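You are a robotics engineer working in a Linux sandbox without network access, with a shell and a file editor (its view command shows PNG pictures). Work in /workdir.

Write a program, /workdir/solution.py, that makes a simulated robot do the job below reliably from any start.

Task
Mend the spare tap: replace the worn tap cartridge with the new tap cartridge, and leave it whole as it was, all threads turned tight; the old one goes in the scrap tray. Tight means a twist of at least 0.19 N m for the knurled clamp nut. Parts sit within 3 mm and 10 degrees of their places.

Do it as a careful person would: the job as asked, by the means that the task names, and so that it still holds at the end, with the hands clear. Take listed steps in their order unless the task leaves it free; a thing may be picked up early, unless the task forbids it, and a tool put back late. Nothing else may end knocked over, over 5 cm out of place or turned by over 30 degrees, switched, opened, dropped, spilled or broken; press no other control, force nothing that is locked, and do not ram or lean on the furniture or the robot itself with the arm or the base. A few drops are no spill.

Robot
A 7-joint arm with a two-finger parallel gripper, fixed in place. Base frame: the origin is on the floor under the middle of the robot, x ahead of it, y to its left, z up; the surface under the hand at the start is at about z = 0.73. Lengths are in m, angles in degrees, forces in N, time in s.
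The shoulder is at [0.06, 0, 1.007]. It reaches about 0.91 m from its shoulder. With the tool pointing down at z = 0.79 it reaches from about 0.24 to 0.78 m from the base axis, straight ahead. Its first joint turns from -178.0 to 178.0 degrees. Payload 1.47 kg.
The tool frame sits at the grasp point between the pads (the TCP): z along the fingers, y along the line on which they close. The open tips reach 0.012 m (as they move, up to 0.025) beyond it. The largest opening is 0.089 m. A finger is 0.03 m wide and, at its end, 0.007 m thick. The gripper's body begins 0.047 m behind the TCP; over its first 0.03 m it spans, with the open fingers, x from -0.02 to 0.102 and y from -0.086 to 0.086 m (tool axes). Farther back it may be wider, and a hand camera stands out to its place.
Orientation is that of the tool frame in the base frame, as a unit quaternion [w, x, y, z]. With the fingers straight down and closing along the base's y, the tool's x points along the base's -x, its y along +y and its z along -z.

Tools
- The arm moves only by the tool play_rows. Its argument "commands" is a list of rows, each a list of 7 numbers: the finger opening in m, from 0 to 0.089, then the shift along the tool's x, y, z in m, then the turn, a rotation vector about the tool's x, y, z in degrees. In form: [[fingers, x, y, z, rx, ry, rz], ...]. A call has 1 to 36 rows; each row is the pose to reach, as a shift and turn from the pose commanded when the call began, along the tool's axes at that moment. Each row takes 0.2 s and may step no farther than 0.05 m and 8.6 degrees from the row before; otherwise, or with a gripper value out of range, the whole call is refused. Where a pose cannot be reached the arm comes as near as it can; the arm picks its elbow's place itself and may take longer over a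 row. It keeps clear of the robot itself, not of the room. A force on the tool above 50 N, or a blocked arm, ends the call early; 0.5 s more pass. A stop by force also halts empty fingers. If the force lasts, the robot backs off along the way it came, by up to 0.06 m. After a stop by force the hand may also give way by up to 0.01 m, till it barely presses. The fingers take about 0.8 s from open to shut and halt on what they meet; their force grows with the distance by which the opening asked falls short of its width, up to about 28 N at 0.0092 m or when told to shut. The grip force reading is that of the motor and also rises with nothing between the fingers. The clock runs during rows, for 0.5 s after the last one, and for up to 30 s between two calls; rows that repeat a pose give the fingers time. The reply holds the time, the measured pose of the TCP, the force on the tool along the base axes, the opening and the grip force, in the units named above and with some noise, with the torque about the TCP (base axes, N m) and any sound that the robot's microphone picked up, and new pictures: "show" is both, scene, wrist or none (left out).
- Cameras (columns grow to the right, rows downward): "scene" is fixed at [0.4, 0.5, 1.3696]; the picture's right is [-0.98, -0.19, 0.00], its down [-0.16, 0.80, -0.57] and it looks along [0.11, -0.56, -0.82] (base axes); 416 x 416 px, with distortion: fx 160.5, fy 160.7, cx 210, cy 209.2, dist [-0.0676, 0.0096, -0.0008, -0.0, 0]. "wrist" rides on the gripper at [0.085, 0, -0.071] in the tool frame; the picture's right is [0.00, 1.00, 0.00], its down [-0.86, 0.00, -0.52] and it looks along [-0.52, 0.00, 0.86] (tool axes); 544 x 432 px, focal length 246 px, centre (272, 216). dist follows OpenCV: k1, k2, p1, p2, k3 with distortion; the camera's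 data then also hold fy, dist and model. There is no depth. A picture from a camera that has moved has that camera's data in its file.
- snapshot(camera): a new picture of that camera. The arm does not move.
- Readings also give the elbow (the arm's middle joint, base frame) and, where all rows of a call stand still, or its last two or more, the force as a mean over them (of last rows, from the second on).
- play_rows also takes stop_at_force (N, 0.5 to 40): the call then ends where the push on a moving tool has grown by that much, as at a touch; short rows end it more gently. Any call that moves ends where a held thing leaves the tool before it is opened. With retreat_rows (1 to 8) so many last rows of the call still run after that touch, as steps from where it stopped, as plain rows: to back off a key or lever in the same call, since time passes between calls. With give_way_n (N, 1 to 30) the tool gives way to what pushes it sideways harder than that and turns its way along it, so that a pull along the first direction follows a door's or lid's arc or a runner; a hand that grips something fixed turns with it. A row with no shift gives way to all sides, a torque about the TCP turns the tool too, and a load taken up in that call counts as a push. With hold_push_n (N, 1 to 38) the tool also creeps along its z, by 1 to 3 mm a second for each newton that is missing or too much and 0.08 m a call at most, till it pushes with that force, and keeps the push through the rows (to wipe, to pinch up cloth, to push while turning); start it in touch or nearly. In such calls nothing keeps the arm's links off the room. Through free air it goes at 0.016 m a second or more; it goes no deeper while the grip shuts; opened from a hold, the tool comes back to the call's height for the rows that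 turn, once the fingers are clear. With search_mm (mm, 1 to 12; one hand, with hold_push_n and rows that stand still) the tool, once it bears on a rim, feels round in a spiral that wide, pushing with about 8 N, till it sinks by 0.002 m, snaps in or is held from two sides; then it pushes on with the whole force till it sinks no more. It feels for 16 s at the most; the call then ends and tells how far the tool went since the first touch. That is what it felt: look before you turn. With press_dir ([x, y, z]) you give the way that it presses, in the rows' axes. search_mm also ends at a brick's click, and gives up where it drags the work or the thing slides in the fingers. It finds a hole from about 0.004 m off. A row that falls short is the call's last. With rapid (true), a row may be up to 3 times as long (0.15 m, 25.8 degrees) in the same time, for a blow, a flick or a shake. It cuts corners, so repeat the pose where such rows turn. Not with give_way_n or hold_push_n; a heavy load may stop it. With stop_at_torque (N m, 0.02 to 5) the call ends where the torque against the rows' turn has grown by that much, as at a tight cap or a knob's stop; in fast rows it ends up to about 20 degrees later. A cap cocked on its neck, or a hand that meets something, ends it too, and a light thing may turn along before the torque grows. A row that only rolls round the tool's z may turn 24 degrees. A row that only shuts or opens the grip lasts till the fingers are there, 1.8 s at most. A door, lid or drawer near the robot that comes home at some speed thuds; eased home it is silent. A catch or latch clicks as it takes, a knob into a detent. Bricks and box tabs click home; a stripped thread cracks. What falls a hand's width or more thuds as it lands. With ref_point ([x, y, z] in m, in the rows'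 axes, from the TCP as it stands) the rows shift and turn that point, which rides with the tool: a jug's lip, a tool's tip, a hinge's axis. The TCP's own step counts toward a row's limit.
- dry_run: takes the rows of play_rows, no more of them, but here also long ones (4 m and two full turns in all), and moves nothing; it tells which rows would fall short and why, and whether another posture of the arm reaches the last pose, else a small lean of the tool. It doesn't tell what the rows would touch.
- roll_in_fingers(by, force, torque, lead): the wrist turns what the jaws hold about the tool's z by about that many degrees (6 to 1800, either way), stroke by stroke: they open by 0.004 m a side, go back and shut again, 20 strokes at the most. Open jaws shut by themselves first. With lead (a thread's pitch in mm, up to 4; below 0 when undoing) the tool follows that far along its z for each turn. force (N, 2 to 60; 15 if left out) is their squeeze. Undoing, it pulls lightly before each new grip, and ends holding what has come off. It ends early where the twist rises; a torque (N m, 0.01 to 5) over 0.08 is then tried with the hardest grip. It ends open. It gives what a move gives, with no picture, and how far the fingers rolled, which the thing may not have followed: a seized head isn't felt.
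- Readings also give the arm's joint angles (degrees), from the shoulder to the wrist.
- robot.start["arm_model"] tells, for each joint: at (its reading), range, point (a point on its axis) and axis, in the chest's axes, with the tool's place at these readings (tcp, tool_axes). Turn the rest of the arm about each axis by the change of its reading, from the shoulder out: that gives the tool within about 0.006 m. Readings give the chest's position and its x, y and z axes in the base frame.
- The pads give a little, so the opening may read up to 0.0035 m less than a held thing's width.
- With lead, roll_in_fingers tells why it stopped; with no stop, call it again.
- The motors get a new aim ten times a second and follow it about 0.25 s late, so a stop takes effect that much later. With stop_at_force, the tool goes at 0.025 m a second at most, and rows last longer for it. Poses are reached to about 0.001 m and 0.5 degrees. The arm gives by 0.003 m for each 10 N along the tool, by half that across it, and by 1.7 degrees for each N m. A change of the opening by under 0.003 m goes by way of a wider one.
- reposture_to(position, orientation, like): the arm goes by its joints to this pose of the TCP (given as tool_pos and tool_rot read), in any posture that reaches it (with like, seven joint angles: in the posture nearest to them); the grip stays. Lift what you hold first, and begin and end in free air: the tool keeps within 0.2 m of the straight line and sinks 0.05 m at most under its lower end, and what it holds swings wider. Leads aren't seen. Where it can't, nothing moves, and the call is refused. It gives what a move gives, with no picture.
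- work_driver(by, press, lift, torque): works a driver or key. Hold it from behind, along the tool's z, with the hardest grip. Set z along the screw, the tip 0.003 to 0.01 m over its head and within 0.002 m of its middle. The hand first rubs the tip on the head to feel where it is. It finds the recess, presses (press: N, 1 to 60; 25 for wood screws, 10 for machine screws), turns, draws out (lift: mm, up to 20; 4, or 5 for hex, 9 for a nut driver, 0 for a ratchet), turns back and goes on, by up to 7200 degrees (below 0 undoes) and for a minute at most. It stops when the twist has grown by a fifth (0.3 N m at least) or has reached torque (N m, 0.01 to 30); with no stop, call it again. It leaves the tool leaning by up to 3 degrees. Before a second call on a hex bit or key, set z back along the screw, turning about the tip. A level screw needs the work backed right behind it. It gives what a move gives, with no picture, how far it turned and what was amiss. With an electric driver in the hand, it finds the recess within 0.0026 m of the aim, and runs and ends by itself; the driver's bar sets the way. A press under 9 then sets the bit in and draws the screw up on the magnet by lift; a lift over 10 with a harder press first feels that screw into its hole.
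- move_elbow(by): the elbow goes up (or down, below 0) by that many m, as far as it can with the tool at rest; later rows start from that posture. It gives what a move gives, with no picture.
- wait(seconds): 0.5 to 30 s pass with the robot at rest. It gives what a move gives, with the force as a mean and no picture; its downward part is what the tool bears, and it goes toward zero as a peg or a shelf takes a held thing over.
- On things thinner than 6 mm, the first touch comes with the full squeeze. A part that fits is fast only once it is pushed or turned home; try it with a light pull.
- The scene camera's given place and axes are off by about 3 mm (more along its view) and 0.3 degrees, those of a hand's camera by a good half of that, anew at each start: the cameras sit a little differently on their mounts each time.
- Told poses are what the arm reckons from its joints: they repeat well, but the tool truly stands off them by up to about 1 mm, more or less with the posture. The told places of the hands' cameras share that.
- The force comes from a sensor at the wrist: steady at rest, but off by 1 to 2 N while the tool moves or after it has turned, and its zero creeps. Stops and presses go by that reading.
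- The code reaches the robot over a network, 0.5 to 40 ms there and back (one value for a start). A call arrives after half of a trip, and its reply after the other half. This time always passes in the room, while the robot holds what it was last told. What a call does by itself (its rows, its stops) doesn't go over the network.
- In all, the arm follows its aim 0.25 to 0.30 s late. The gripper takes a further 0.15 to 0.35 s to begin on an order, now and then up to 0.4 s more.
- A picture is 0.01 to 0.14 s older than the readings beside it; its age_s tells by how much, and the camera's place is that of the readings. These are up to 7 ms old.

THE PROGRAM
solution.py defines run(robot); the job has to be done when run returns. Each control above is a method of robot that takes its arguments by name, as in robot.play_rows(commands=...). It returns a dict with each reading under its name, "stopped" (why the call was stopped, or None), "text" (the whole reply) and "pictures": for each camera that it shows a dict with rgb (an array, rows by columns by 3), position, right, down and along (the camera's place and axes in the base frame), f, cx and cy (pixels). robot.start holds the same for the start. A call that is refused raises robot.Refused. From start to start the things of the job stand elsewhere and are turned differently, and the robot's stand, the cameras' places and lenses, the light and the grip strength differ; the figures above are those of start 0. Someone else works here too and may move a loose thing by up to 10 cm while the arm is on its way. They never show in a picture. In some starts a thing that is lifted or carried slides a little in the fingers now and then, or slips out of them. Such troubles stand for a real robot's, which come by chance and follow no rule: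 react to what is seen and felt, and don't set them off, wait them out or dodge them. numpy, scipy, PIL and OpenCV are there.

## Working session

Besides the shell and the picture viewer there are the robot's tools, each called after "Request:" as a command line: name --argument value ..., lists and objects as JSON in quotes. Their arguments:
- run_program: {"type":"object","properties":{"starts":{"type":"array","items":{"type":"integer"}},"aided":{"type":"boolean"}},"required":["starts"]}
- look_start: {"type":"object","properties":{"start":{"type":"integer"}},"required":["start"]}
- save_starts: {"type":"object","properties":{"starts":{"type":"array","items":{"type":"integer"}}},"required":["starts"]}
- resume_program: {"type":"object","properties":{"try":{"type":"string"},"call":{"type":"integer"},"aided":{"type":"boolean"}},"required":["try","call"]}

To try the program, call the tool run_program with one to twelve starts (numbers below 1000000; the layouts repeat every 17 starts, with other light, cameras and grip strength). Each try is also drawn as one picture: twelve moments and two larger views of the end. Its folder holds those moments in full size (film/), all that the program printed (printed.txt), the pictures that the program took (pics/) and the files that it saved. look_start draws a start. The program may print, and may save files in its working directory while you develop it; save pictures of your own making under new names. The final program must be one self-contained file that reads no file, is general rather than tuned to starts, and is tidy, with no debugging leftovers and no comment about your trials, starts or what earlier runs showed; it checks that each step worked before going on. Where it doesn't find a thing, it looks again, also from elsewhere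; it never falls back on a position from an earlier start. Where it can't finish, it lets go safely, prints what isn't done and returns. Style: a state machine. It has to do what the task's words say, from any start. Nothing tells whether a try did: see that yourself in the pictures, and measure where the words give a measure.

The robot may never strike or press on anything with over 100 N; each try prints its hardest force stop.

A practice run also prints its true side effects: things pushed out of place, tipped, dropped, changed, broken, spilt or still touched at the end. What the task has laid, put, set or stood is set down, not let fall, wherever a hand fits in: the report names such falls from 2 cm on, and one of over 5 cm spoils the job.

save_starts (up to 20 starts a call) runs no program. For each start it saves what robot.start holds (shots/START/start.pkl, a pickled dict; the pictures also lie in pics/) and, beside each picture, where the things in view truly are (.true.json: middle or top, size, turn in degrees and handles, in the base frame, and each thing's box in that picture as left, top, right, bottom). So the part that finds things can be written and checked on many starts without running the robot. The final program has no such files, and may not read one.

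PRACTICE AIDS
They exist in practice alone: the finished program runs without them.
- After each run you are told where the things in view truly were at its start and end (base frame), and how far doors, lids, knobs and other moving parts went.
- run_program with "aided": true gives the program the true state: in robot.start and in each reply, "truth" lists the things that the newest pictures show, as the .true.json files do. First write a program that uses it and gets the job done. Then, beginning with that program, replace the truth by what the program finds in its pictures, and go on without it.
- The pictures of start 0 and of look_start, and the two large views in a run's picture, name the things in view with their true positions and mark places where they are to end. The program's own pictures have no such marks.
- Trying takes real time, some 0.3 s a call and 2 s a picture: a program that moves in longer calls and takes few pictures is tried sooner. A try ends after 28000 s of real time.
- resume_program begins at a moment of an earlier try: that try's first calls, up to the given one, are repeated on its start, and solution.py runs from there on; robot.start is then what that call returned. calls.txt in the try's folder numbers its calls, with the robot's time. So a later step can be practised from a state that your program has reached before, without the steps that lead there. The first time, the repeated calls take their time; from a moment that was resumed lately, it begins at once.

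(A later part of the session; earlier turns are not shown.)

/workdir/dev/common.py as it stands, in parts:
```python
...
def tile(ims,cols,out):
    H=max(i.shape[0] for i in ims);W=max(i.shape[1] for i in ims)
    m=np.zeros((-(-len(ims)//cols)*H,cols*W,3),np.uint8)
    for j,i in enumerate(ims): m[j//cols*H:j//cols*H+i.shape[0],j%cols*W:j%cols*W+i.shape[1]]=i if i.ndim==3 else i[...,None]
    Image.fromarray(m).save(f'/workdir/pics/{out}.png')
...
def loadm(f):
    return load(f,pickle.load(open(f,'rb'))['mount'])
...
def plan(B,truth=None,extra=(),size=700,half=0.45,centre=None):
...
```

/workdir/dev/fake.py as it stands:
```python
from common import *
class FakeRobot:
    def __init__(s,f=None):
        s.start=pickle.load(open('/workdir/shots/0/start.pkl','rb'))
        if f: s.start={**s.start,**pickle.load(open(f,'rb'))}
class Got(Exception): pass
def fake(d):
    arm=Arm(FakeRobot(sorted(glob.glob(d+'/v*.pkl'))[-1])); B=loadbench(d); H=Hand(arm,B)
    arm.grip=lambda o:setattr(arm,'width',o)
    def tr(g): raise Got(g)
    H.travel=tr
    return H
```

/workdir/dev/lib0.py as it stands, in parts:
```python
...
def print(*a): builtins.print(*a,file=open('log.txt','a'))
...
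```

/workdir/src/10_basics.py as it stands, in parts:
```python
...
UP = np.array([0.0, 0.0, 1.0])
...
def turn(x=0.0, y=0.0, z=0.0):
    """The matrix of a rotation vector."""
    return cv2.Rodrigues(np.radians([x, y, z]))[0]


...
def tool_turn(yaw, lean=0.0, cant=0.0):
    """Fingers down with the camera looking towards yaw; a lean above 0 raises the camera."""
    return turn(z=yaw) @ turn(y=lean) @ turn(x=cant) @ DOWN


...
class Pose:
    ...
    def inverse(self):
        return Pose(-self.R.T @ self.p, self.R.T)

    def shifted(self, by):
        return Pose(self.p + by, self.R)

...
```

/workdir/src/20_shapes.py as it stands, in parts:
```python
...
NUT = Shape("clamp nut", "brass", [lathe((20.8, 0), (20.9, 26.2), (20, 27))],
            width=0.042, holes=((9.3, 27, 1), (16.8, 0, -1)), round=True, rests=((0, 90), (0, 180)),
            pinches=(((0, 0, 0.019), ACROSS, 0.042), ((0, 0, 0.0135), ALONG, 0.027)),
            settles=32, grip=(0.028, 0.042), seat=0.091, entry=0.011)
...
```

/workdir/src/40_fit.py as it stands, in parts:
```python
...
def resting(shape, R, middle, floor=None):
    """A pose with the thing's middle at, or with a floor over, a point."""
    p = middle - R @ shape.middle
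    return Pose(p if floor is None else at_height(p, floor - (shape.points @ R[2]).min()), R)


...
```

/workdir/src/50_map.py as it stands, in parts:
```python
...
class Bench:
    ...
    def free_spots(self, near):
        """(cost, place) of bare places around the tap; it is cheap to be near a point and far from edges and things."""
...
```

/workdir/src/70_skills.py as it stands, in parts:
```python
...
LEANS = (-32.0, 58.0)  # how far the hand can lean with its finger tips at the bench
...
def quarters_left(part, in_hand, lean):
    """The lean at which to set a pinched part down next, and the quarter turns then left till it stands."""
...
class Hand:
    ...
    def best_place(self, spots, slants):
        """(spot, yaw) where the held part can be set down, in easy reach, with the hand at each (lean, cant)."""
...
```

```bash
cd /workdir; grep -n "==\|!!\|DROP" runs/034_start118/log.txt | tail -60; echo; grep -n "==\|!!\|DROP" runs/034_start94/log.txt | tail -30
```

```text
101:== DECIDE handle call 85 cpu 31
102:== GRIP_ON_TAP handle call 85 cpu 31
110:== PULL_OFF handle call 92 cpu 31
113:== PUT_ASIDE handle call 94 cpu 31
124:== DECIDE handle call 101 cpu 32
125:== DECIDE cover call 101 cpu 32
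126:== GRIP_ON_TAP cover call 101 cpu 32
135:== PULL_OFF cover call 109 cpu 32
138:== PUT_ASIDE cover call 111 cpu 32
157:== DECIDE cover call 118 cpu 36
158:== DECIDE clamp nut call 118 cpu 36
159:== GRIP_ON_TAP clamp nut call 118 cpu 36
167:== UNSCREW clamp nut call 125 cpu 36
206:== PULL_OFF clamp nut call 163 cpu 36
209:!! Slipped it slipped out of the fingers
210:== RECOVER clamp nut call 165 cpu 36
213:== LOCATE clamp nut call 167 cpu 36
234:== DECIDE clamp nut call 179 cpu 39
235:== GRIP_ON_TAP clamp nut call 179 cpu 39
244:== UNSCREW clamp nut call 187 cpu 39
247:== PULL_OFF clamp nut call 189 cpu 39
250:== PUT_ASIDE clamp nut call 191 cpu 39
251:      DROP
253:!! Slipped it slipped out of the fingers
254:== RECOVER clamp nut call 194 cpu 40
257:== LOCATE clamp nut call 196 cpu 40
287:== DECIDE clamp nut call 209 cpu 47
288:== STAND_UP clamp nut call 209 cpu 47
299:== LOCATE clamp nut call 219 cpu 47
334:== DECIDE clamp nut call 232 cpu 54
335:== STAND_UP clamp nut call 232 cpu 54
348:!! Trouble there is no room to put the clamp nut down
349:== RECOVER clamp nut call 243 cpu 60
352:== STAND_UP clamp nut call 245 cpu 60
353:!! Trouble there is no room to put the clamp nut down
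354:== RECOVER clamp nut call 245 cpu 66
357:== STAND_UP clamp nut call 247 cpu 66
358:!! Trouble there is no room to put the clamp nut down
359:== RECOVER clamp nut call 247 cpu 71
362:== STAND_UP clamp nut call 249 cpu 71
363:!! Trouble there is no room to put the clamp nut down
364:== RECOVER clamp nut call 249 cpu 77
367:== STAND_UP clamp nut call 251 cpu 77
368:!! Trouble there is no room to put the clamp nut down
369:== RECOVER clamp nut call 251 cpu 82
372:== STAND_UP clamp nut call 253 cpu 82
373:!! Trouble there is no room to put the clamp nut down
374:== RECOVER clamp nut call 253 cpu 87
377:== STAND_UP clamp nut call 255 cpu 87
378:!! Trouble there is no room to put the clamp nut down
379:== RECOVER clamp nut call 255 cpu 92
382:== STAND_UP clamp nut call 257 cpu 92
383:!! Trouble there is no room to put the clamp nut down
384:== RECOVER clamp nut call 257 cpu 97
387:== STAND_UP clamp nut call 259 cpu 97
388:!! Trouble there is no room to put the clamp nut down
389:== RECOVER clamp nut call 259 cpu 102
392:== STAND_UP clamp nut call 261 cpu 102
393:!! Trouble there is no room to put the clamp nut down
394:== GIVE_UP clamp nut call 261 cpu 106

163:== PUT_ASIDE cover call 121 cpu 45
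175:== DECIDE cover call 128 cpu 45
176:== DECIDE clamp nut call 128 cpu 45
177:== GRIP_ON_TAP clamp nut call 128 cpu 45
183:== UNSCREW clamp nut call 133 cpu 45
222:== PULL_OFF clamp nut call 171 cpu 45
225:== PUT_ASIDE clamp nut call 173 cpu 45
235:== DECIDE clamp nut call 180 cpu 46
236:== DECIDE worn cartridge call 180 cpu 46
237:== GRIP_ON_TAP worn cartridge call 180 cpu 46
243:== PULL_OFF worn cartridge call 185 cpu 46
246:== SCRAP worn cartridge call 187 cpu 46
265:== DECIDE worn cartridge call 196 cpu 47
266:== DECIDE new cartridge call 196 cpu 47
267:== FIND_KEY new cartridge call 196 cpu 47
277:== PICK_UP new cartridge call 203 cpu 47
289:== SEAT new cartridge call 213 cpu 47
290:      DROP
292:!! Slipped it slipped out of the fingers
293:== RECOVER new cartridge call 216 cpu 47
296:== LOCATE new cartridge call 218 cpu 47
329:== DECIDE new cartridge call 231 cpu 58
330:== STAND_UP new cartridge call 231 cpu 58
355:== LOCATE new cartridge call 247 cpu 59
387:== DECIDE new cartridge call 260 cpu 68
388:== STAND_UP new cartridge call 260 cpu 68
395:!! Trouble the new cartridge is no longer where it was seen
396:== RECOVER new cartridge call 265 cpu 68
399:== LOCATE new cartridge call 267 cpu 68
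544:!! Lost the new cartridge is nowhere to be seen
```

```bash
cd /workdir; cat dev/common.py dev/lg dev/py; cat src/60_arm.py
```

```text
import glob,pickle,sys,os,time
exec(''.join(open(f).read() for f in sorted(glob.glob('/workdir/src/*.py'))))
from PIL import Image
np.set_printoptions(precision=4, suppress=True, linewidth=200)
def load(f,mount=None):
    r=pickle.load(open(f,'rb')); q=r['tool_rot']
    v=View(r['pictures']['wrist'],Pose(np.array(r['tool_pos']),Rotation.from_quat([*q[1:],q[0]]).as_matrix()),r['grip_width'],Pose(np.zeros(3)) if mount is None else mount if isinstance(mount,Pose) else Pose(mount[:3],turn(*mount[3:])))
    v.truth={x['name']:x for x in (r.get('truth') or [])}; v.file=f
    return v
def tile(ims,cols,out):
    H=max(i.shape[0] for i in ims);W=max(i.shape[1] for i in ims)
    m=np.zeros((-(-len(ims)//cols)*H,cols*W,3),np.uint8)
    for j,i in enumerate(ims): m[j//cols*H:j//cols*H+i.shape[0],j%cols*W:j%cols*W+i.shape[1]]=i if i.ndim==3 else i[...,None]
    Image.fromarray(m).save(f'/workdir/pics/{out}.png')
def u8(x,g=210): return np.clip(x*g,0,255).astype(np.uint8)
def calib(d,verbose=False):
    m=Pose(np.zeros(3)); vs=[load(f'{d}/{n}.pkl',m) for n in ('map1','top','h0','h90','h180') if os.path.exists(f'{d}/{n}.pkl')]+[load(sorted(glob.glob(d+'/h_grip*.pkl'),key=len)[0],m)]
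    T=np.array([*vs[0].truth['tap cover']['centre'][:2],0.886]); h=vs[0].truth['tap cover']['yaw']-90
    obs=[min(v.dot_pairs(),key=lambda p:np.linalg.norm(p.mean(0)-v.project(T))) for v in vs]
    def res(x):
        m.p=x[:3]*MM; m.R=turn(*x[3:6]); c=T+[x[6]*MM,x[7]*MM,0]; e=heading(h+x[8]-90)*x[9]*MM
        return np.concatenate([(v.project(np.array([c+e,c-e]))-o).ravel()/0.3 for v,o in zip(vs,obs)]+[x[:3]/2,x[3:6]/0.2])
    s=least_squares(res,np.r_[np.zeros(9),4]); r=res(s.x)
    if verbose: print(d,np.round(s.x,2),'rms px',np.round(np.sqrt(np.mean(r[:-6]**2))*0.3,2))
    return np.r_[m.p,turn_vector(m.R)]
SH={'h':(HANDLE,'tap handle'),'c':(COVER,'tap cover'),'n':(NUT,'knurled clamp nut'),'w':(WORN,'worn tap cartridge'),'k':(NEW,'tap cartridge')}
def tpose(v,c):
    x=v.truth.get(SH[c][1])
    if not x or x['tilt']>3: return None
    h=x['yaw']-90; p=at_height(x['centre'],x['foot_top_z'][0])-heading(h)*{'h':0.029,'w':0.0017,'k':0.0017}.get(c,0)
    return Pose(p,turn(z=h))
def crop(v,centre,half,size=400,pts=(),label='',gamma=0.7):
    c=v.project(centre); s=size/(2*half)
    M=np.array([[s,0,size/2-s*c[0]],[0,s,size/2-s*c[1]]])
    im=cv2.warpAffine(u8(v.rgb.clip(0)**gamma),M,(size,size),flags=cv2.INTER_CUBIC)
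    for P,col in pts:
        for q in P: cv2.circle(im,tuple(int(x) for x in np.round(((q-c)*s+size/2)*4)),4,col,-1,cv2.LINE_AA,2)
    cv2.putText(im,label,(3,12),0,0.42,(255,0,255),1)
    return im
def overlay(S,P,v,size=300,label='',k=0.9):
    X,N,I=outline(S,P,v); a=v.project(P.apply(S.points))
    return crop(v,P.apply((S.points.max(0)+S.points.min(0))/2),np.ptp(a,axis=0).max()*k,size,[(v.project(P.apply(X)),(0,255,0))],label)
def alltruth(d,names):
    tr={}
    for n in names: tr.update({x['name']:x for x in pickle.load(open(f'{d}/{n}.pkl','rb')).get('truth') or []})
    return tr
NAMES={s.name:s for s in (HANDLE,COVER,NUT,WORN,NEW,TRAY,TAP)}
def loadm(f):
    return load(f,pickle.load(open(f,'rb'))['mount'])
def loadbench(d):
    b=pickle.load(open(d+'/bench.pkl','rb')); B=Bench(Pose(**b['tap']))
    B.things={NAMES[k]:Pose(**v) for k,v in b['things'].items()}; B.clutter=b['clutter']; B.wall=b.get('wall',-0.27); B.leaflets=[Pose(**v) for v in b.get('leaflets',[])]; B.to_edge=b['to_edge']; B.uncovered=b.get('uncovered',B.uncovered)
    return B
def plan(B,truth=None,extra=(),size=700,half=0.45,centre=None):
    c=B.tap.apply(np.array([0,0.12,0])) if centre is None else centre; s=size/2/half
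    def px(p): p=np.atleast_2d(p); return np.round(np.stack([size/2-(p[:,1]-c[1])*s,size/2-(p[:,0]-c[0])*s],1)).astype(int)
    im=np.full((size,size,3),90,np.uint8)
    for q in px(B.cells[B.to_edge>0]): cv2.circle(im,tuple(map(int,q)),int(s*0.008)+1,(235,235,235),-1)
    P=B.obstacles(); P=P[np.argsort(P[:,2])]
    col=cv2.applyColorMap(np.clip((P[:,2]-B.z)/0.3*255,0,255).astype(np.uint8)[None],cv2.COLORMAP_JET)[0][:,::-1]
    for q,k in zip(px(P),col): cv2.circle(im,tuple(map(int,q)),max(1,int(s*0.004)),tuple(map(int,k)),-1)
    for x in [x for x in (truth or {}).values() if len(x['size'])==3 and 'centre' in x]:
        a=Pose(np.array(x['centre']),turn(z=x['yaw'])).apply(np.array([[-1,-1,0],[1,-1,0],[1,1,0],[-1,1,0]])*np.array(x['size'])/2)
        cv2.polylines(im,[px(a).astype(np.int32)],True,(255,0,255),1)
    for P,k in extra:
        for q in px(P): cv2.circle(im,tuple(map(int,q)),1,k,-1)
    return im
#!/bin/bash
# dev/lg run from to
awk -v a=$2 -v b=$3 '/^[0-9]/{n=$1} n>=a && n<=b' /workdir/runs/$1/log.txt | grep -v 'PIC$\|^== DECIDE' | sed 's/ truetilt/ tt/; s/stopped in row/row/' | awk '!($1=="fit" && $2<'${4:-0.15}')' | cut -c1-200
#!/bin/bash
cd /workdir/dev; PYTHONPATH=/workdir/dev:$PYTHONPATH python "$@"


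# ---------------------------------------------------------------- the arm

class Linkage:
    """The arm's joints, used to tell which poses it can take with its elbow up."""

    def __init__(self, start):
        model = start["arm_model"]
        chest = Pose(np.array(start["chest position"], float), np.array(start["chest axes"], float).T)
        self.at, self.range = np.array(model["at"], float), np.array(model["range"], float)
        self.points, self.axes = chest.apply(np.array(model["point"])), np.array(model["axis"]) @ chest.R.T
        self.tool = chest @ Pose(np.array(model["tcp"]), np.array(model["tool_axes"]).T)
        self.shoulder, elbow, wrist = self.points[[0, 3, 5]]
        self.span = np.linalg.norm(elbow - self.shoulder) + np.linalg.norm(wrist - elbow) - 0.004
        self.wrist = self.tool.inverse().apply(wrist)

    def azimuth(self, point):
        return bearing(point - self.shoulder)

    def within_reach(self, pose):
        """The pose, drawn towards the base if the arm would be stretched there."""
        outward, fingers = heading(self.azimuth(pose.p)), pose.R[:, 2]
        across = np.cross(fingers, np.cross(outward, fingers))
        wrist = pose.p + self.wrist[2] * fingers - np.hypot(*self.wrist[:2]) * across / np.linalg.norm(across)
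        most = np.sqrt(max(self.span ** 2 - (wrist[2] - self.shoulder[2]) ** 2, 0.1))
        return pose.shifted(-outward * max(0.0, flat_distance(wrist, self.shoulder) - most))

    def forward(self, joints):
        link, points, axes = Pose(np.zeros(3)), [], []
        for point, axis, change in zip(self.points, self.axes, joints - self.at):
            points.append(link.apply(point))
            axes.append(link.R @ axis)
            R = turn(*axis * change)
            link = link @ Pose(point - R @ point, R)
        return link @ self.tool, np.array(points), np.array(axes)

    def solve(self, pose):
        """Joint angles for a pose, with the third joint at zero; None if it is out of easy reach."""
        azimuth = self.azimuth(pose.p)
        joints = np.array([azimuth, 10, 0, 70, 0, 60, wrap(azimuth - tool_angles(pose.R)[0] - 180)], float)
        for _ in range(18):
            tool, points, axes = self.forward(joints)
            error = np.r_[pose.p - tool.p, 0.3 * cv2.Rodrigues(pose.R @ tool.R.T)[0][:, 0]]
            if np.linalg.norm(error) < 0.002:
                joints[6] = wrap(joints[6])
                within = np.all((joints > self.range[:, 0] + 12) & (joints < self.range[:, 1] - 12))
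                return joints if within and 36 < joints[3] < 162 and abs(joints[4]) < 75 and joints[5] > 8 else None
            J = np.hstack([np.cross(axes, tool.p - points), 0.3 * axes]).T * [1, 1, 0, 1, 1, 1, 1]
            change = np.degrees(J.T @ np.linalg.solve(J @ J.T + 5e-4 * np.eye(6), error))
            joints += change * min(1.0, 20 / abs(change).max())
        return None

    def forearm(self, pose):
        points = self.forward(self.solve(pose))[1]
        return np.linspace(points[5], points[3], 8)

    def strain(self, pose):
        """0 for an easy pose, about 1 with a joint near its end, infinite out of reach."""
        joints = self.solve(pose)
        if joints is None:
            return np.inf
        return float(ramp(abs(joints[3:]), np.array([55, 30, 25, 125]), np.array([30, 75, 8, 165])).sum())


class Arm:
    """Moves in the base frame. aim is the commanded pose and pose the measured one."""

    def __init__(self, robot):
        self.robot, self.linkage = robot, Linkage(robot.start)
        self.mount = Pose(np.zeros(3))  # correction of the hand camera's told place
        self.held_width = None
        self.read(robot.start)
        self.aim, self.opening = self.pose, min(self.width, WIDE)

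    def read(self, reply):
        w, x, y, z = reply["tool_rot"]
        self.pose = Pose(np.array(reply["tool_pos"], float), Rotation.from_quat([x, y, z, w]).as_matrix())
        self.width, self.joints = float(reply["grip_width"]), np.array(reply["joint angles"], float)
        self.force = np.array(reply.get("mean force") or reply["contact_force"], float)
        self.twist = float(reply["wrist_torque"][2])
        self.stopped, self.heard = reply["stopped"] or "", str(reply.get("heard", ""))

    def arrived(self, reply, aim):
        """Takes in a move's reply. Where the arm has stopped or given way, it now aims at where it is."""
        self.read(reply)
        off = self.pose.inverse() @ aim
        give = 0.0003 * np.linalg.norm(self.force)
        astray = np.linalg.norm(off.p) > 0.005 + give or np.linalg.norm(turn_vector(off.R)) > 4
        self.aim = self.pose if self.stopped or astray else aim
        if self.held_width and ("left the tool" in self.stopped or self.width < 0.4 * self.held_width):
            raise Slipped("it slipped out of the fingers")

    def play(self, rows, **options):
        """Plays rows of shift and turn; returns whether a stop that was asked for ended them."""
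        reply = self.robot.play_rows(commands=[[self.opening, *map(float, row)] for row in rows], **options)
        self.arrived(reply, self.aim @ Pose(np.array(rows[-1][:3], float), turn(*rows[-1][3:])))
        short = "out of reach" in reply["text"]
        if short or "hold_push_n" in options:
            self.aim = self.pose
        if short or (self.stopped and not options):
            raise Trouble("the arm did not get there: " + (self.stopped or "out of reach"))
        return bool(self.stopped)

    def follow(self, poses, step=0.03, turn_step=7.5, **options):
        """Goes through poses by steps no longer than these."""
        path = [self.aim]
        for pose in poses:
            last = path[-1]
            shift, spin = pose.p - last.p, turn_vector(pose.R @ last.R.T)
            count = int(max(np.linalg.norm(shift) / step, np.linalg.norm(spin) / turn_step)) + 1
            path += [Pose(last.p + shift * k, turn(*spin * k) @ last.R) for k in np.arange(1, count + 1) / count]
        path = path[1:]
        while path:
            rows = []
            while path and len(rows) < 36 and (not rows or np.linalg.norm(rows[-1][3:]) < 165):
                change = self.aim.inverse() @ path.pop(0)
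                rows.append(np.r_[change.p, turn_vector(change.R)])
            if self.play(rows, **options):
                return True
        return False

    def shift(self, by, step=0.015, **options):
        return self.follow([self.aim.shifted(by)], step, **options)

    def feel(self, by, force=3.0, step=0.002):
        """Shifts slowly; returns whether it touched something."""
        return self.shift(by, step, stop_at_force=force)

    def centre_on(self, point):
        """Takes out what the joints' friction leaves of a sideways error."""
        for _ in range(4):
            error = at_height(point - self.pose.p, 0)
            if np.linalg.norm(error) < 0.4 * MM:
                break
            self.shift(0.5 * error, 0.003)

    def roll(self, by, rate, rise=0.0, **options):
        """Turns about the fingers' axis, clockwise from above, by rate degrees a row."""
        count = int(np.ceil(abs(by) / rate))
        return self.play([[0, 0, -rise * k, 0, 0, by * k] for k in np.arange(1, count + 1) / count], **options)

    def grip(self, opening):
        self.opening = float(min(opening, WIDE))
        if opening > 0:
            self.held_width = None
        self.play([np.zeros(6)])

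    def rest(self, seconds=0.5):
        self.arrived(self.robot.wait(seconds=seconds), self.aim)

    def reposture(self, pose, like=None):
        """Goes by the joints to a pose in free air, in the posture nearest to these angles or else elbow up."""
        x, y, z, w = Rotation.from_matrix(pose.R).as_quat().tolist()
        like = self.linkage.solve(pose) if like is None else like
        if like is None:
            raise Trouble("the place is out of reach")
        reply = self.robot.reposture_to(position=pose.p.tolist(), orientation=[w, x, y, z], like=like.tolist())
        self.arrived(reply, pose)
        if self.stopped:
            raise Trouble("the arm did not get there: " + self.stopped)

    def raise_elbow(self):
        """Brings the elbow, which swings aside as the wrist rolls, up again by steps so short that the tool stays."""
        now, upright = self.joints, self.linkage.solve(self.aim)
        if upright is not None and abs(now[2]) > 35 and abs(upright[6] - now[6]) < 90:
            stray = np.linalg.norm(self.linkage.forward((now + upright) / 2)[0].p - self.aim.p)
            for k in np.linspace(0, 1, int(np.sqrt(stray / 0.003)) + 2)[1:]:
                self.reposture(self.aim, now + k * (upright - now))

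    def way_to(self, goal):
        """Poses from the aim to a goal that keep the wrist off its stops; in a long turn the hand hangs straight."""
        joints, shoulder = self.linkage.solve(goal), self.linkage.shoulder
        if joints is None:
            raise Trouble("the place is out of reach")
        first, last = tool_angles(self.aim.R), tool_angles(goal.R)
        change = wrap(last - first)
        natural = self.linkage.azimuth(goal.p) - self.linkage.azimuth(self.aim.p) + self.joints[6] - joints[6]
        change[0] += 360 * round((natural - change[0]) / 360)
        way, leaning = [], 60 / max(abs(change[0]), 60)
        for k in np.linspace(0, 1, int(max(flat_distance(goal.p, self.aim.p) / 0.02, abs(change).max() / 14)) + 2):
            p = self.aim.p + k * (goal.p - self.aim.p)
            nearest = min(0.3, flat_distance(self.aim.p, shoulder), flat_distance(goal.p, shoulder))
            p += heading(self.linkage.azimuth(p)) * max(0.0, nearest - flat_distance(p, shoulder))
            slant = first[1:] * ramp(k, leaning, 0) + last[1:] * ramp(k, 1 - leaning, 1)
            way.append(Pose(p, tool_turn(first[0] + k * change[0], *slant)))
        return way

    def look(self):
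        picture = self.robot.snapshot(camera="wrist")["pictures"]["wrist"]
        return View(picture, self.pose, self.width, self.mount)
```

```bash
cd /workdir; dev/lg 034_start118 205 246 0.3; echo; dev/lg 034_start94 228 300 0.2
```

```text
206 locate/look_for/inspect/look_around/travel t418 471.9 369.3 844.4 a -138 -0 0 F 0.3 -0.5 0.0 T 0.0 w88.1 J 28 106 -15 51 10
208 locate/look_for/inspect/look_around/travel t423 472.1 369.2 844.8 a -18 0 0 F -1.9 1.4 -0.3 T 0.0 w88.1 J 50 105 -31 55 -99
      fit 0.47 new cartridge 407.8 450.9 763.8 yaw 13 tilt 0 | err 2.8 1.9 -0.2 yaw 90 tt 0 free 3 0.1s
      fit 0.48 scrap tray 444.4 279.2 741.9 yaw -58 tilt 0 | err -0.6 3.2 -0.1 yaw 0 tt 0 free 3 0.1s
      fit 0.43 handle 466.8 397.0 742.9 yaw -5 tilt 0 | err -0.2 1.0 -0.1 yaw -0 tt 0 free 3 0.1s
      fit 0.48 cover 427.0 587.7 747.9 yaw -157 tilt 0 | err 1.0 -2.3 -0.1 yaw -17 tt 0 free 3 0.0s
      fit 0.57 clamp nut 471.4 368.9 750.8 yaw 64 tilt 90 | err 0.4 0.9 -0.2 yaw 178 tt 90 free 3 0.5s
      fit 0.57 clamp nut 471.4 368.9 750.8 yaw 64 tilt 90 | err 0.4 0.9 -0.2 yaw 178 tt 90 free 3 0.5s
      fit 0.58 clamp nut 471.4 368.9 751.2 yaw 156 tilt 90 | err 0.4 0.9 0.2 yaw -90 tt 90 free 6 2.5s
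== STAND_UP clamp nut call 209 cpu 47
210 stand_up/coax/grip t430 472.1 369.1 844.8 a -18 0 0 F -2.0 1.4 -0.5 T -0.01 w0.0 J 50 105 -31 55 -99
211 stand_up/coax/travel/raise_elbow/reposture t431 471.7 368.6 845.1 a -18 0 0 F -1.6 1.2 -0.6 T -0.01 w0.0 J 38 105 -22 52 -105
212 stand_up/coax/travel/raise_elbow/reposture t432 471.2 368.4 844.9 a -18 0 0 F -1.8 1.5 -0.7 T -0.01 w0.0 J 26 106 -14 50 -110
213 stand_up/coax/travel/raise_elbow/reposture t433 471.5 368.2 845.2 a -18 0 0 F -1.7 1.0 -0.5 T 0.0 w0.0 J 13 106 -7 50 -115
214 stand_up/coax/travel/raise_elbow/reposture t434 472.0 368.4 844.9 a -18 0 0 F -1.8 1.3 -0.6 T -0.02 w0.0 J -1 106 0 49 -120
215 stand_up/coax/travel t436 471.1 368.4 826.1 a -45 -0 -0 F -1.2 1.0 -0.5 T -0.01 w0.0 J -4 107 2 47 -95
216 stand_up/coax/feel t440 471.5 369.1 796.7 a -45 -0 -0 F 0.2 -0.4 0.8 T 0.01 w0.0 J -4 108 2 43 -95 row 18: TOUCH
217 stand_up/coax t441 471.4 369.0 796.7 a -45 0 0 F 0.0 -0.8 2.1 T 0.01 w0.0 J -4 108 2 43 -95
218 stand_up/coax/feel t446 488.4 353.6 797.1 a -45 0 0 F 0.7 1.2 4.0 T -0.01 w0.0 J -4 107 3 43 -97
219 stand_up/coax/back_off t448 487.9 352.9 816.9 a -45 0 0 F -0.1 0.4 -0.3 T 0.0 w0.0 J -4 107 2 45 -97
== LOCATE clamp nut call 219 cpu 47
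220 locate/look_for/grip t450 487.8 352.9 816.9 a -45 0 0 F -0.1 0.6 -0.4 T 0.0 w87.7 J -4 107 2 45 -97
221 locate/look_for/look_around/travel t452 465.3 356.4 970.4 a -19 0 0 F -0.7 0.5 -0.1 T 0.01 w87.7 J 0 99 0 66 -119
223 locate/look_for/look_around/travel t457 465.1 356.3 970.3 a -139 0 -0 F 1.3 -0.9 0.2 T -0.01 w87.7 J -11 100 3 66 -2
225 locate/look_for/look_around/travel t461 464.9 356.4 970.5 a 101 0 -0 F 1.2 -0.4 0.1 T 0.0 w87.7 J -24 100 6 66 115
      fit 0.46 new cartridge 407.4 451.0 763.8 yaw 18 tilt 0 | err 2.4 2.0 -0.2 yaw 95 tt 0 free 3 0.1s
      fit 0.60 scrap tray 444.6 277.8 741.9 yaw -58 tilt 0 | err -0.4 1.8 -0.1 yaw 0 tt 0 free 3 0.1s
      fit 0.51 handle 466.6 396.9 742.9 yaw -5 tilt 0 | err -0.4 0.9 -0.1 yaw 0 tt 0 free 3 0.1s
      fit 0.61 cover 426.6 589.2 747.9 yaw -140 tilt 0 | err 0.6 -0.8 -0.1 yaw -0 tt 0 free 3 0.1s
      fit 0.51 clamp nut 492.0 355.7 750.8 yaw -116 tilt 90 | err -1.0 0.7 -0.2 yaw -180 tt 90 free 3 0.4s
227 locate/look_for/inspect/look_around/travel t465 491.4 354.8 844.4 a 99 0 -0 F 1.0 -0.6 0.0 T 0.0 w87.7 J -21 105 12 50 111
229 locate/look_for/inspect/look_around/travel t470 491.7 355.4 845.2 a -141 0 0 F 1.6 -1.0 0.1 T -0.01 w87.7 J -2 105 1 49 0
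231 locate/look_for/inspect/look_around/travel t474 491.5 355.5 844.9 a -21 -0 0 F -0.5 0.6 -0.2 T 0.01 w87.7 J 17 105 -9 50 -113
      fit 0.48 new cartridge 407.6 450.7 763.8 yaw 18 tilt 0 | err 2.6 1.7 -0.2 yaw 95 tt 0 free 3 0.1s
      fit 0.49 scrap tray 444.7 277.9 741.9 yaw -58 tilt 0 | err -0.3 1.9 -0.1 yaw 0 tt 0 free 3 0.1s
      fit 0.46 handle 467.3 396.9 742.9 yaw -5 tilt 0 | err 0.3 0.9 -0.1 yaw 0 tt 0 free 3 0.1s
      fit 0.39 cover 427.6 587.4 747.9 yaw -124 tilt 0 | err 1.6 -2.6 -0.1 yaw 16 tt 0 free 3 0.0s
      fit 0.38 cover 427.6 587.4 747.9 yaw -14 tilt 0 | err 1.6 -2.6 -0.1 yaw 126 tt 0 free 3 0.0s
      fit 0.54 clamp nut 492.3 355.7 750.8 yaw 64 tilt 90 | err -0.7 0.7 -0.2 yaw -0 tt 90 free 3 0.6s
      fit 0.58 clamp nut 492.3 355.6 751.5 yaw -33 tilt 90 | err -0.7 0.6 0.5 yaw -97 tt 90 free 6 2.3s
== STAND_UP clamp nut call 232 cpu 54
233 stand_up/pinch/grip t482 491.5 355.4 844.9 a -21 0 0 F -0.5 0.9 -0.2 T 0.01 w51.4 J 17 105 -9 50 -113
234 stand_up/pinch/travel t487 492.6 351.6 825.6 a 170 -0 -0 F 1.8 -1.0 0.0 T 0.0 w51.4 J -13 106 8 47 43
235 stand_up/pinch/travel t492 494.6 349.1 816.4 a 55 -31 18 F 0.8 0.8 0.0 T 0.08 w51.4 J -11 121 69 34 95
      fit 0.31 clamp nut 492.5 356.7 750.8 yaw 64 tilt 90 | err -0.5 1.7 -0.2 yaw 0 tt 90 free 3 0.0s
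237 stand_up/pinch/reach_down/centre_on t492 493.3 350.2 816.3 a 55 -31 18 F 0.7 0.9 -0.1 T 0.07 w51.4 J -11 121 69 34 95
238 stand_up/pinch/reach_down/centre_on t493 493.6 350.0 816.3 a 55 -31 18 F 0.7 0.9 -0.4 T 0.06 w51.4 J -11 121 69 34 95
239 stand_up/pinch/reach_down/centre_on t494 494.8 349.8 816.5 a 55 -31 18 F 0.6 0.9 -0.4 T 0.05 w51.4 J -11 120 69 34 95
240 stand_up/pinch/reach_down/centre_on t495 493.6 350.0 816.1 a 55 -31 18 F 0.7 0.8 -0.5 T 0.07 w51.4 J -11 121 69 34 95
241 stand_up/pinch/reach_down/feel t498 494.1 350.1 766.7 a 55 -31 18 F 0.0 0.0 0.7 T 0.0 w51.4 J -11 118 78 33 86
242 stand_up/pinch/close_on/grip t500 494.2 350.1 766.9 a 55 -31 18 F -0.4 -0.2 2.8 T 0.01 w41.4 J -11 118 78 33 86
243 stand_up/pinch/back_off t504 494.1 329.4 815.3 a 55 -31 18 F -0.2 0.1 -0.7 T -0.01 w41.4 J -13 123 70 35 93
!! Trouble there is no room to put the clamp nut down
== RECOVER clamp nut call 243 cpu 60
244 recover/rest t511 494.1 329.6 815.2 a 55 -31 18 F -0.2 0.3 -0.6 T -0.01 w41.4 J -13 123 70 35 93
245 recover/back_off t512 493.7 328.8 825.0 a 55 -31 18 F 0.3 -0.2 -0.7 T 0.03 w41.4 J -14 123 68 35 94
== STAND_UP clamp nut call 245 cpu 60
!! Trouble there is no room to put the clamp nut down
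== RECOVER clamp nut call 245 cpu 66
246 recover/rest t521 493.8 328.9 825.0 a 55 -31 18 F 0.2 -0.3 -0.8 T 0.02 w41.4 J -14 123 68 35 94

228 locate/look_for/inspect/look_around/travel t455 432.8 371.4 865.2 a -135 -0 -0 F 0.2 0.0 -0.2 T -0.01 w87.6 J 12 112 -4 50 3
230 locate/look_for/inspect/look_around/travel t460 433.0 371.2 845.2 a 105 -0 0 F 0.4 -0.2 -0.1 T -0.01 w87.6 J -5 113 2 47 118
      fit 0.59 handle 449.5 313.8 743.5 yaw 121 tilt 0 | err 0.5 0.8 0.5 yaw 0 tt 0 free 3 0.1s
      fit 0.72 cover 427.7 232.2 748.5 yaw -179 tilt 0 | err 1.7 1.2 0.5 yaw 1 tt 0 free 3 0.0s
      fit 0.36 clamp nut 414.9 537.7 744.0 yaw -131 tilt 0 free 3 0.1s
      fit 0.36 clamp nut 414.9 537.6 744.0 yaw 9 tilt 0 free 3 0.0s
      fit 0.26 clamp nut 486.8 492.0 744.0 yaw -7 tilt 0 free 3 0.0s
      fit 0.44 new cartridge 416.5 366.4 742.8 yaw -163 tilt 90 | err 0.5 0.4 -1.2 yaw -179 tt 90 free 3 0.8s
      fit 0.44 new cartridge 416.5 366.4 742.8 yaw -163 tilt 90 | err 0.5 0.4 -1.2 yaw -179 tt 90 free 3 0.8s
      fit 0.44 new cartridge 416.5 366.4 742.8 yaw -163 tilt 90 | err 0.5 0.4 -1.2 yaw -179 tt 90 free 3 0.8s
      fit 0.44 new cartridge 416.5 366.4 742.8 yaw -163 tilt 90 | err 0.5 0.4 -1.2 yaw -179 tt 90 free 3 0.8s
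      fit 0.46 new cartridge 416.6 366.4 742.9 yaw 95 tilt 92 | err 0.6 0.4 -1.1 yaw 79 tt 90 free 6 2.6s
== STAND_UP new cartridge call 231 cpu 58
232 stand_up/pinch/grip t468 433.0 371.4 845.7 a 105 -0 0 F 0.2 0.1 0.2 T -0.01 w30.8 J -5 113 2 47 118
233 stand_up/pinch/travel t472 387.7 357.1 812.7 a -163 -0 0 F 0.0 0.2 0.2 T 0.0 w30.8 J 9 124 -4 40 33
      fit 0.48 new cartridge 415.5 366.2 742.8 yaw -163 tilt 90 | err -0.5 0.2 -1.2 yaw -179 tt 90 free 3 0.0s
235 stand_up/pinch/reach_down/centre_on t473 387.8 357.1 812.7 a -163 -0 0 F 0.1 0.2 0.1 T 0.0 w30.8 J 9 124 -4 40 33
236 stand_up/pinch/reach_down/centre_on t474 387.8 357.1 812.7 a -163 -0 0 F 0.3 0.1 0.0 T 0.01 w30.8 J 9 124 -4 40 33
237 stand_up/pinch/reach_down/centre_on t474 387.5 358.7 812.7 a -163 -0 0 F 0.2 0.0 0.1 T 0.0 w30.8 J 9 124 -4 40 33
238 stand_up/pinch/reach_down/centre_on t475 387.6 357.1 812.8 a -163 -0 0 F 0.2 -0.2 -0.1 T 0.0 w30.8 J 9 124 -4 40 33
239 stand_up/pinch/reach_down/feel t478 387.6 356.8 762.0 a -163 -0 0 F -0.1 -0.2 0.2 T 0.0 w30.8 J 8 125 -6 32 34
240 stand_up/pinch/close_on/grip t480 387.6 356.8 762.0 a -163 -0 0 F 0.0 0.1 0.1 T 0.01 w8.5 J 8 125 -6 32 34
241 stand_up/pinch/back_off t483 397.7 373.7 800.1 a -163 -0 0 F 0.0 0.2 -0.6 T 0.0 w8.0 J 9 120 -5 39 34
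242 stand_up/put_right/free_place/find_place/travel t486 346.3 320.7 801.8 a -123 -0 0 F 0.1 0.3 -0.3 T 0.0 w8.0 J 16 136 -4 35 -5
      fit 0.57 handle 447.4 309.9 743.5 yaw 124 tilt 0 | err -0.6 -0.1 0.5 yaw 1 tt 0 free 3 0.0s
      fit 0.32 cover 425.1 233.2 748.5 yaw 177 tilt 0 | err -0.9 2.2 0.5 yaw -3 tt 0 free 3 0.0s
      fit 0.34 cover 425.1 233.2 748.5 yaw -3 tilt 0 | err -0.9 2.2 0.5 yaw 177 tt 0 free 3 0.0s
      fit 0.34 cover 425.1 233.2 748.5 yaw -3 tilt 0 | err -0.9 2.2 0.5 yaw 177 tt 0 free 3 0.0s
244 stand_up/put_right/set_down/travel t488 346.6 321.0 787.0 a -123 -1 -0 F -0.1 0.0 -0.2 T 0.0 w8.0 J 15 136 -6 32 -4
245 stand_up/put_right/set_down/feel t491 347.1 321.2 762.0 a -123 -0 0 F -0.2 -0.3 0.7 T 0.0 w8.0 J 14 136 -8 28 -2 row 15: TOUCH
246 stand_up/put_right/let_go/grip t492 346.6 320.4 762.0 a -123 -0 0 F -0.1 0.0 -0.1 T 0.0 w19.6 J 14 136 -8 28 -2
247 stand_up t494 346.6 320.1 807.1 a -123 -0 0 F 0.0 0.1 0.1 T 0.0 w19.6 J 16 136 -4 35 -5
== LOCATE new cartridge call 247 cpu 59
248 locate/look_for/grip t495 346.6 320.3 807.0 a -123 -0 0 F 0.1 0.2 -0.2 T 0.0 w87.6 J 16 136 -4 35 -5
249 locate/look_for/look_around/travel t500 380.2 375.4 970.8 a -10 0 -0 F 0.0 -0.1 -0.6 T -0.02 w87.6 J 26 110 -2 64 -118
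251 locate/look_for/look_around/travel t505 380.4 375.3 970.7 a -130 -0 -0 F 0.2 0.2 -0.1 T 0.0 w87.6 J 22 110 -2 64 1
253 locate/look_for/look_around/travel t509 380.5 375.1 970.6 a 110 0 -0 F -0.1 0.0 -0.2 T 0.0 w87.6 J 17 111 -1 64 121
      fit 0.68 handle 449.2 311.0 743.5 yaw 124 tilt 0 | err 1.2 1.0 0.5 yaw 1 tt 0 free 3 0.1s
      fit 0.69 cover 427.5 231.5 748.5 yaw -177 tilt 0 | err 1.5 0.5 0.5 yaw 3 tt 0 free 3 0.1s
      fit 0.64 clamp nut 415.2 537.9 744.0 yaw -138 tilt 0 | err 1.2 -2.1 1.0 yaw -1 tt 0 free 3 0.1s
      fit 0.51 new cartridge 368.2 342.7 742.8 yaw -123 tilt 90 | err 1.2 -0.3 -1.2 yaw 180 tt 90 free 3 0.9s
      fit 0.51 new cartridge 368.2 342.7 742.8 yaw -123 tilt 90 | err 1.2 -0.3 -1.2 yaw 180 tt 90 free 3 0.9s
      fit 0.51 new cartridge 368.2 342.7 742.8 yaw -123 tilt 90 | err 1.2 -0.3 -1.2 yaw 180 tt 90 free 3 0.9s
255 locate/look_for/inspect/look_around/travel t515 376.6 356.5 845.7 a 109 0 -0 F 0.1 0.1 -0.4 T 0.0 w87.6 J 16 125 -4 44 123
257 locate/look_for/inspect/look_around/travel t520 376.3 356.2 845.7 a -131 0 0 F 0.0 0.1 -0.1 T 0.0 w87.6 J 29 125 -8 44 6
259 locate/look_for/inspect/look_around/travel t524 376.2 355.7 846.1 a -11 -0 0 F 0.0 0.2 -0.7 T -0.02 w87.6 J 44 125 -15 45 -109
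      fit 0.44 handle 447.9 310.8 743.5 yaw 124 tilt 0 | err -0.1 0.8 0.5 yaw 1 tt 0 free 3 0.1s
      fit 0.69 clamp nut 414.0 537.5 744.0 yaw -147 tilt 0 | err -0.0 -2.5 1.0 yaw -10 tt 0 free 3 0.0s
      fit 0.47 new cartridge 367.3 342.1 742.8 yaw -123 tilt 90 | err 0.3 -0.9 -1.2 yaw 180 tt 90 free 3 1.3s
      fit 0.47 new cartridge 367.3 342.1 742.8 yaw -123 tilt 90 | err 0.3 -0.9 -1.2 yaw 180 tt 90 free 3 1.1s
      fit 0.47 new cartridge 367.3 342.1 742.8 yaw -123 tilt 90 | err 0.3 -0.9 -1.2 yaw 180 tt 90 free 3 1.2s
      fit 0.29 new cartridge 380.3 361.4 742.8 yaw 56 tilt 90 | err 13.3 18.4 -1.2 yaw -1 tt 90 free 3 0.9s
== STAND_UP new cartridge call 260 cpu 68
261 stand_up/pinch/grip t531 376.3 355.6 846.1 a -11 -0 0 F 0.1 0.3 -0.8 T -0.01 w47.6 J 44 125 -15 45 -109
262 stand_up/pinch/travel/raise_elbow/reposture t532 376.8 356.0 845.5 a -12 0 0 F -0.5 0.0 -1.2 T -0.01 w47.6 J 23 125 -6 44 -115
263 stand_up/pinch/travel/raise_elbow/reposture t534 377.2 356.2 845.5 a -12 0 -0 F -0.2 0.3 -0.8 T -0.02 w47.6 J 2 125 0 44 -119
264 stand_up/pinch/travel t538 369.2 345.6 812.2 a -123 14 0 F 0.3 0.2 -0.2 T 0.01 w47.6 J -5 142 9 16 -16
!! Trouble the new cartridge is no longer where it was seen
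== RECOVER new cartridge call 265 cpu 68
266 recover/rest t540 369.3 345.6 812.2 a -123 14 0 F 0.1 0.3 -0.2 T 0.0 w47.6 J -5 142 9 16 -16
267 recover/back_off t542 369.4 345.5 822.9 a -123 14 -0 F 0.0 -0.1 0.0 T 0.0 w47.6 J -6 141 8 18 -15
== LOCATE new cartridge call 267 cpu 68
268 locate/look_for/grip t543 369.4 345.5 822.9 a -123 14 -0 F 0.0 0.0 -0.1 T 0.0 w87.6 J -6 141 8 18 -15
269 locate/look_for/look_around/travel t547 386.2 370.7 970.9 a -11 -0 -0 F 0.2 0.3 -0.4 T -0.02 w87.6 J 3 110 0 64 -119
271 locate/look_for/look_around/travel t552 386.4 370.5 970.4 a -131 0 -0 F 0.2 -0.2 -0.1 T 0.0 w87.6 J 1 111 0 64 0
273 locate/look_for/look_around/travel t556 385.7 370.6 970.5 a 109 -0 -0 F -0.1 0.1 0.0 T -0.01 w87.6 J 0 111 0 64 119
      fit 0.68 handle 449.0 310.9 743.5 yaw 124 tilt 0 | err 1.0 0.9 0.5 yaw 1 tt 0 free 3 0.1s
      fit 0.72 cover 427.0 231.6 748.5 yaw -178 tilt 0 | err 1.0 0.6 0.5 yaw 2 tt 0 free 3 0.1s
      fit 0.66 clamp nut 414.8 537.8 744.0 yaw -137 tilt 0 | err 0.8 -2.2 1.0 yaw -0 tt 0 free 3 0.1s
      fit 0.38 new cartridge 377.1 430.5 742.8 yaw -64 tilt 90 | err 0.1 -1.5 0.8 yaw 0 tt 90 free 3 1.2s
      fit 0.38 new cartridge 377.1 430.5 742.8 yaw -64 tilt 90 | err 0.1 -1.5 0.8 yaw 0 tt 90 free 3 1.3s
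      fit 0.30 new cartridge 375.4 431.3 764.4 yaw 160 tilt 0 | err -1.6 -0.7 22.4 yaw -136 tt 90 free 3 0.9s
275 locate/look_for/inspect/look_around/travel t564 370.5 444.8 875.8 a 115 0 -0 F -0.1 -0.1 0.3 T 0.0 w87.6 J 2 107 -1 53 121
277 locate/look_for/inspect/look_around/travel t568 370.4 445.2 876.0 a -125 0 0 F 0.2 0.1 0.3 T -0.01 w87.6 J 17 107 -7 53 5
279 locate/look_for/inspect/look_around/travel t573 370.2 445.3 845.6 a -5 0 0 F 0.0 0.1 -0.3 T -0.02 w87.6 J 36 108 -19 51 -106
      fit 0.50 handle 448.7 312.1 743.5 yaw 123 tilt 0 | err 0.7 2.1 0.5 yaw -0 tt 0 free 3 0.0s
      fit 0.58 cover 426.2 234.4 748.5 yaw 172 tilt 0 | err 0.2 3.4 0.5 yaw -8 tt 0 free 3 0.0s
      fit 0.63 clamp nut 414.1 538.6 744.0 yaw -143 tilt 0 | err 0.1 -1.4 1.0 yaw -6 tt 0 free 3 0.1s
      fit 0.22 new cartridge 377.8 429.8 742.8 yaw -63 tilt 90 | err 0.8 -2.2 0.8 yaw 1 tt 90 free 3 1.1s
      fit 0.22 new cartridge 377.8 429.8 742.8 yaw -63 tilt 90 | err 0.8 -2.2 0.8 yaw 1 tt 90 free 3 1.1s
      fit 0.23 new cartridge 377.9 429.6 742.8 yaw -63 tilt 90 | err 0.9 -2.4 0.8 yaw 1 tt 90 free 3 1.1s
      fit 0.22 new cartridge 377.8 429.9 742.8 yaw -63 tilt 90 | err 0.8 -2.1 0.8 yaw 1 tt 90 free 3 1.3s
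      fit 0.25 new cartridge 377.7 429.8 742.1 yaw -155 tilt 90 | err 0.7 -2.2 0.1 yaw -91 tt 90 free 6 4.2s
281 locate/look_for/inspect/look_around/travel/raise_elbow/reposture t583 370.4 445.1 845.3 a -5 0 0 F -0.2 0.0 -0.5 T -0.02 w87.6 J 25 109 -13 49 -110
282 locate/look_for/inspect/look_around/travel/raise_elbow/reposture t584 370.3 445.1 845.8 a -5 0 0 F 0.4 -0.5 -0.2 T -0.02 w87.6 J 13 109 -7 49 -115
283 locate/look_for/inspect/look_around/travel/raise_elbow/reposture t585 369.8 444.7 845.6 a -5 0 0 F -0.1 0.1 -0.5 T -0.03 w87.6 J 4 109 -2 48 -118
284 locate/look_for/inspect/look_around/travel t586 369.9 444.6 845.6 a -5 0 0 F -0.1 0.2 -0.4 T -0.03 w87.6 J 4 109 -2 48 -118
286 locate/look_for/inspect/look_around/travel t591 370.3 444.6 875.7 a -125 0 -0 F 0.1 -0.1 0.1 T 0.0 w87.6 J -13 107 5 53 -4
288 locate/look_for/inspect/look_around/travel t596 370.2 445.0 876.0 a 115 0 -0 F -0.2 -0.4 -0.1 T -0.01 w87.6 J -31 107 13 54 110
      fit 0.50 handle 448.6 312.0 743.5 yaw 123 tilt 0 | err 0.6 2.0 0.5 yaw -0 tt 0 free 3 0.0s
      fit 0.55 cover 426.3 234.0 748.5 yaw -178 tilt 0 | err 0.3 3.0 0.5 yaw 2 tt 0 free 3 0.0s
      fit 0.64 clamp nut 414.0 538.1 744.0 yaw -142 tilt 0 | err 0.0 -1.9 1.0 yaw -5 tt 0 free 3 0.1s
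      fit 0.22 new cartridge 377.7 429.5 742.8 yaw -63 tilt 90 | err 0.7 -2.5 0.8 yaw 1 tt 90 free 3 1.2s
      fit 0.22 new cartridge 377.8 429.4 742.8 yaw -63 tilt 90 | err 0.8 -2.6 0.8 yaw 1 tt 90 free 3 1.2s
      fit 0.22 new cartridge 377.7 429.5 742.8 yaw -63 tilt 90 | err 0.7 -2.5 0.8 yaw 1 tt 90 free 3 1.0s
      fit 0.22 new cartridge 377.7 429.6 742.8 yaw -63 tilt 90 | err 0.7 -2.4 0.8 yaw 1 tt 90 free 3 0.9s
      fit 0.24 new cartridge 377.9 429.6 741.4 yaw -150 tilt 90 | err 0.9 -2.4 -0.6 yaw -86 tt 90 free 6 3.5s
290 locate/travel t608 435.7 450.1 956.7 a -130 -0 0 F -0.1 0.0 0.1 T 0.0 w87.6 J -16 87 6 69 -4
291 locate/top_on_tap/grip t610 435.7 450.1 956.7 a -130 -0 0 F -0.1 -0.1 0.0 T -0.01 w0.0 J -16 87 6 69 -4
292 locate/top_on_tap/feel t612 435.9 449.8 935.4 a -130 -0 0 F -0.2 -0.1 0.2 T 0.0 w0.0 J -15 90 6 66 -4
293 locate/top_on_tap/feel t620 435.9 449.6 900.0 a -130 -0 0 F 0.0 -0.1 -0.1 T 0.0 w0.0 J -15 93 7 61 -4
294 locate/top_on_tap/feel t624 435.9 449.5 880.6 a -130 -0 0 F 0.0 -0.1 -0.1 T 0.0 w0.0 J -14 95 7 58 -4
295 locate/back_off t625 436.5 450.0 890.9 a -130 -0 0 F 0.0 0.1 -0.4 T -0.01 w0.0 J -14 94 7 59 -4
296 locate/look_along_bench/<genexpr>/look_for/grip t627 436.3 449.8 890.9 a -130 -0 0 F -0.1 0.2 -0.3 T -0.01 w88.1 J -14 94 7 59 -4
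297 locate/look_along_bench/<genexpr>/look_for/look_around/travel t631 416.3 299.8 970.6 a -20 0 0 F -0.1 -0.2 -0.8 T -0.03 w88.1 J -5 117 0 63 -120
299 locate/look_along_bench/<genexpr>/look_for/look_around/travel t636 416.5 299.2 970.8 a -140 -0 -0 F 0.1 -0.2 -0.1 T 0.0 w88.1 J -2 117 0 63 0
```

```bash
cd /workdir; cat > /tmp/t118.py <<'E'
from fake import *
d='/workdir/runs/034_start118'
H=fake(d); B=H.bench
print({k.name:v.p for k,v in B.things.items()}, B.wall, B.tap.yaw)
B.things.pop(NUT,None)
pose=resting(NUT,turn(z=64)@turn(y=90),np.array([.4925,.3567,.7508]),B.z)
print(pose.yaw,pose.tilt)
tool=Pose(np.array([.4942,.3501,.7669]),tool_turn(55,-31,18))
for R in (turn(z=64)@turn(y=90),turn(z=64+180)@turn(y=90)):
    pose=resting(NUT,R,np.array([.4925,.3567,.7508]),B.z)
    ih=tool.inverse()@pose
    print(pose.yaw, ih.R[1,2], quarters_left(NUT,ih,-31))
    H.held=NUT;H.in_hand=ih;H.arm.width=.0414;H.arm.pose=H.arm.aim=tool.shifted(UP*.05)
    lean,left=quarters_left(NUT,ih,-31); leans=[lean,LEANS[left<0]] if left else [lean]
    spots=B.free_spots(tool.p); print(len(spots),leans)
    for sl in ([(a,0) for a in leans]+[(0,0)],[(a,0) for a in leans],[(-31,18),(0,0)]):
        try: print(sl,H.best_place(spots,sl))
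        except Trouble as e: print(sl,e)
v=loadm(sorted(glob.glob(d+'/v*.pkl'))[-1])
tile([plan(B,v.truth,[(np.array([s for c,s in spots]),(0,160,0))])],1,'a')
E
dev/py /tmp/t118.py
```

```text
{'tap': array([0.4849, 0.5011, 0.7299]), 'worn cartridge': array([0.4849, 0.5011, 0.8079]), 'new cartridge': array([0.4055, 0.4512, 0.7299]), 'scrap tray': array([0.4449, 0.2775, 0.7299]), 'handle': array([0.4366, 0.3988, 0.7299]), 'cover': array([0.4259, 0.5912, 0.7299])} -0.2799999999999998 179.99223765279274
64.0 90.0
64.0 -0.008418032018949206 (np.float64(-32.151477084224496), -1)
331 [np.float64(-32.151477084224496), 58.0]
[(np.float64(-32.151477084224496), 0), (58.0, 0), (0, 0)] there is no room to put the clamp nut down
[(np.float64(-32.151477084224496), 0), (58.0, 0)] there is no room to put the clamp nut down
[(-31, 18), (0, 0)] (array([0.5248, 0.1311, 0.7299]), np.float64(55.000000000000014))
-116.00000000000001 0.008418032018949551 (np.float64(25.848522915775504), 0)
331 [np.float64(25.848522915775504)]
[(np.float64(25.848522915775504), 0), (0, 0)] (array([0.4848, 0.1911, 0.7299]), np.float64(115.00000000000001))
[(np.float64(25.848522915775504), 0)] (array([0.5248, 0.1311, 0.7299]), np.float64(-64.99999999999999))
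[(-31, 18), (0, 0)] (array([0.5248, 0.1311, 0.7299]), np.float64(55.000000000000014))
```

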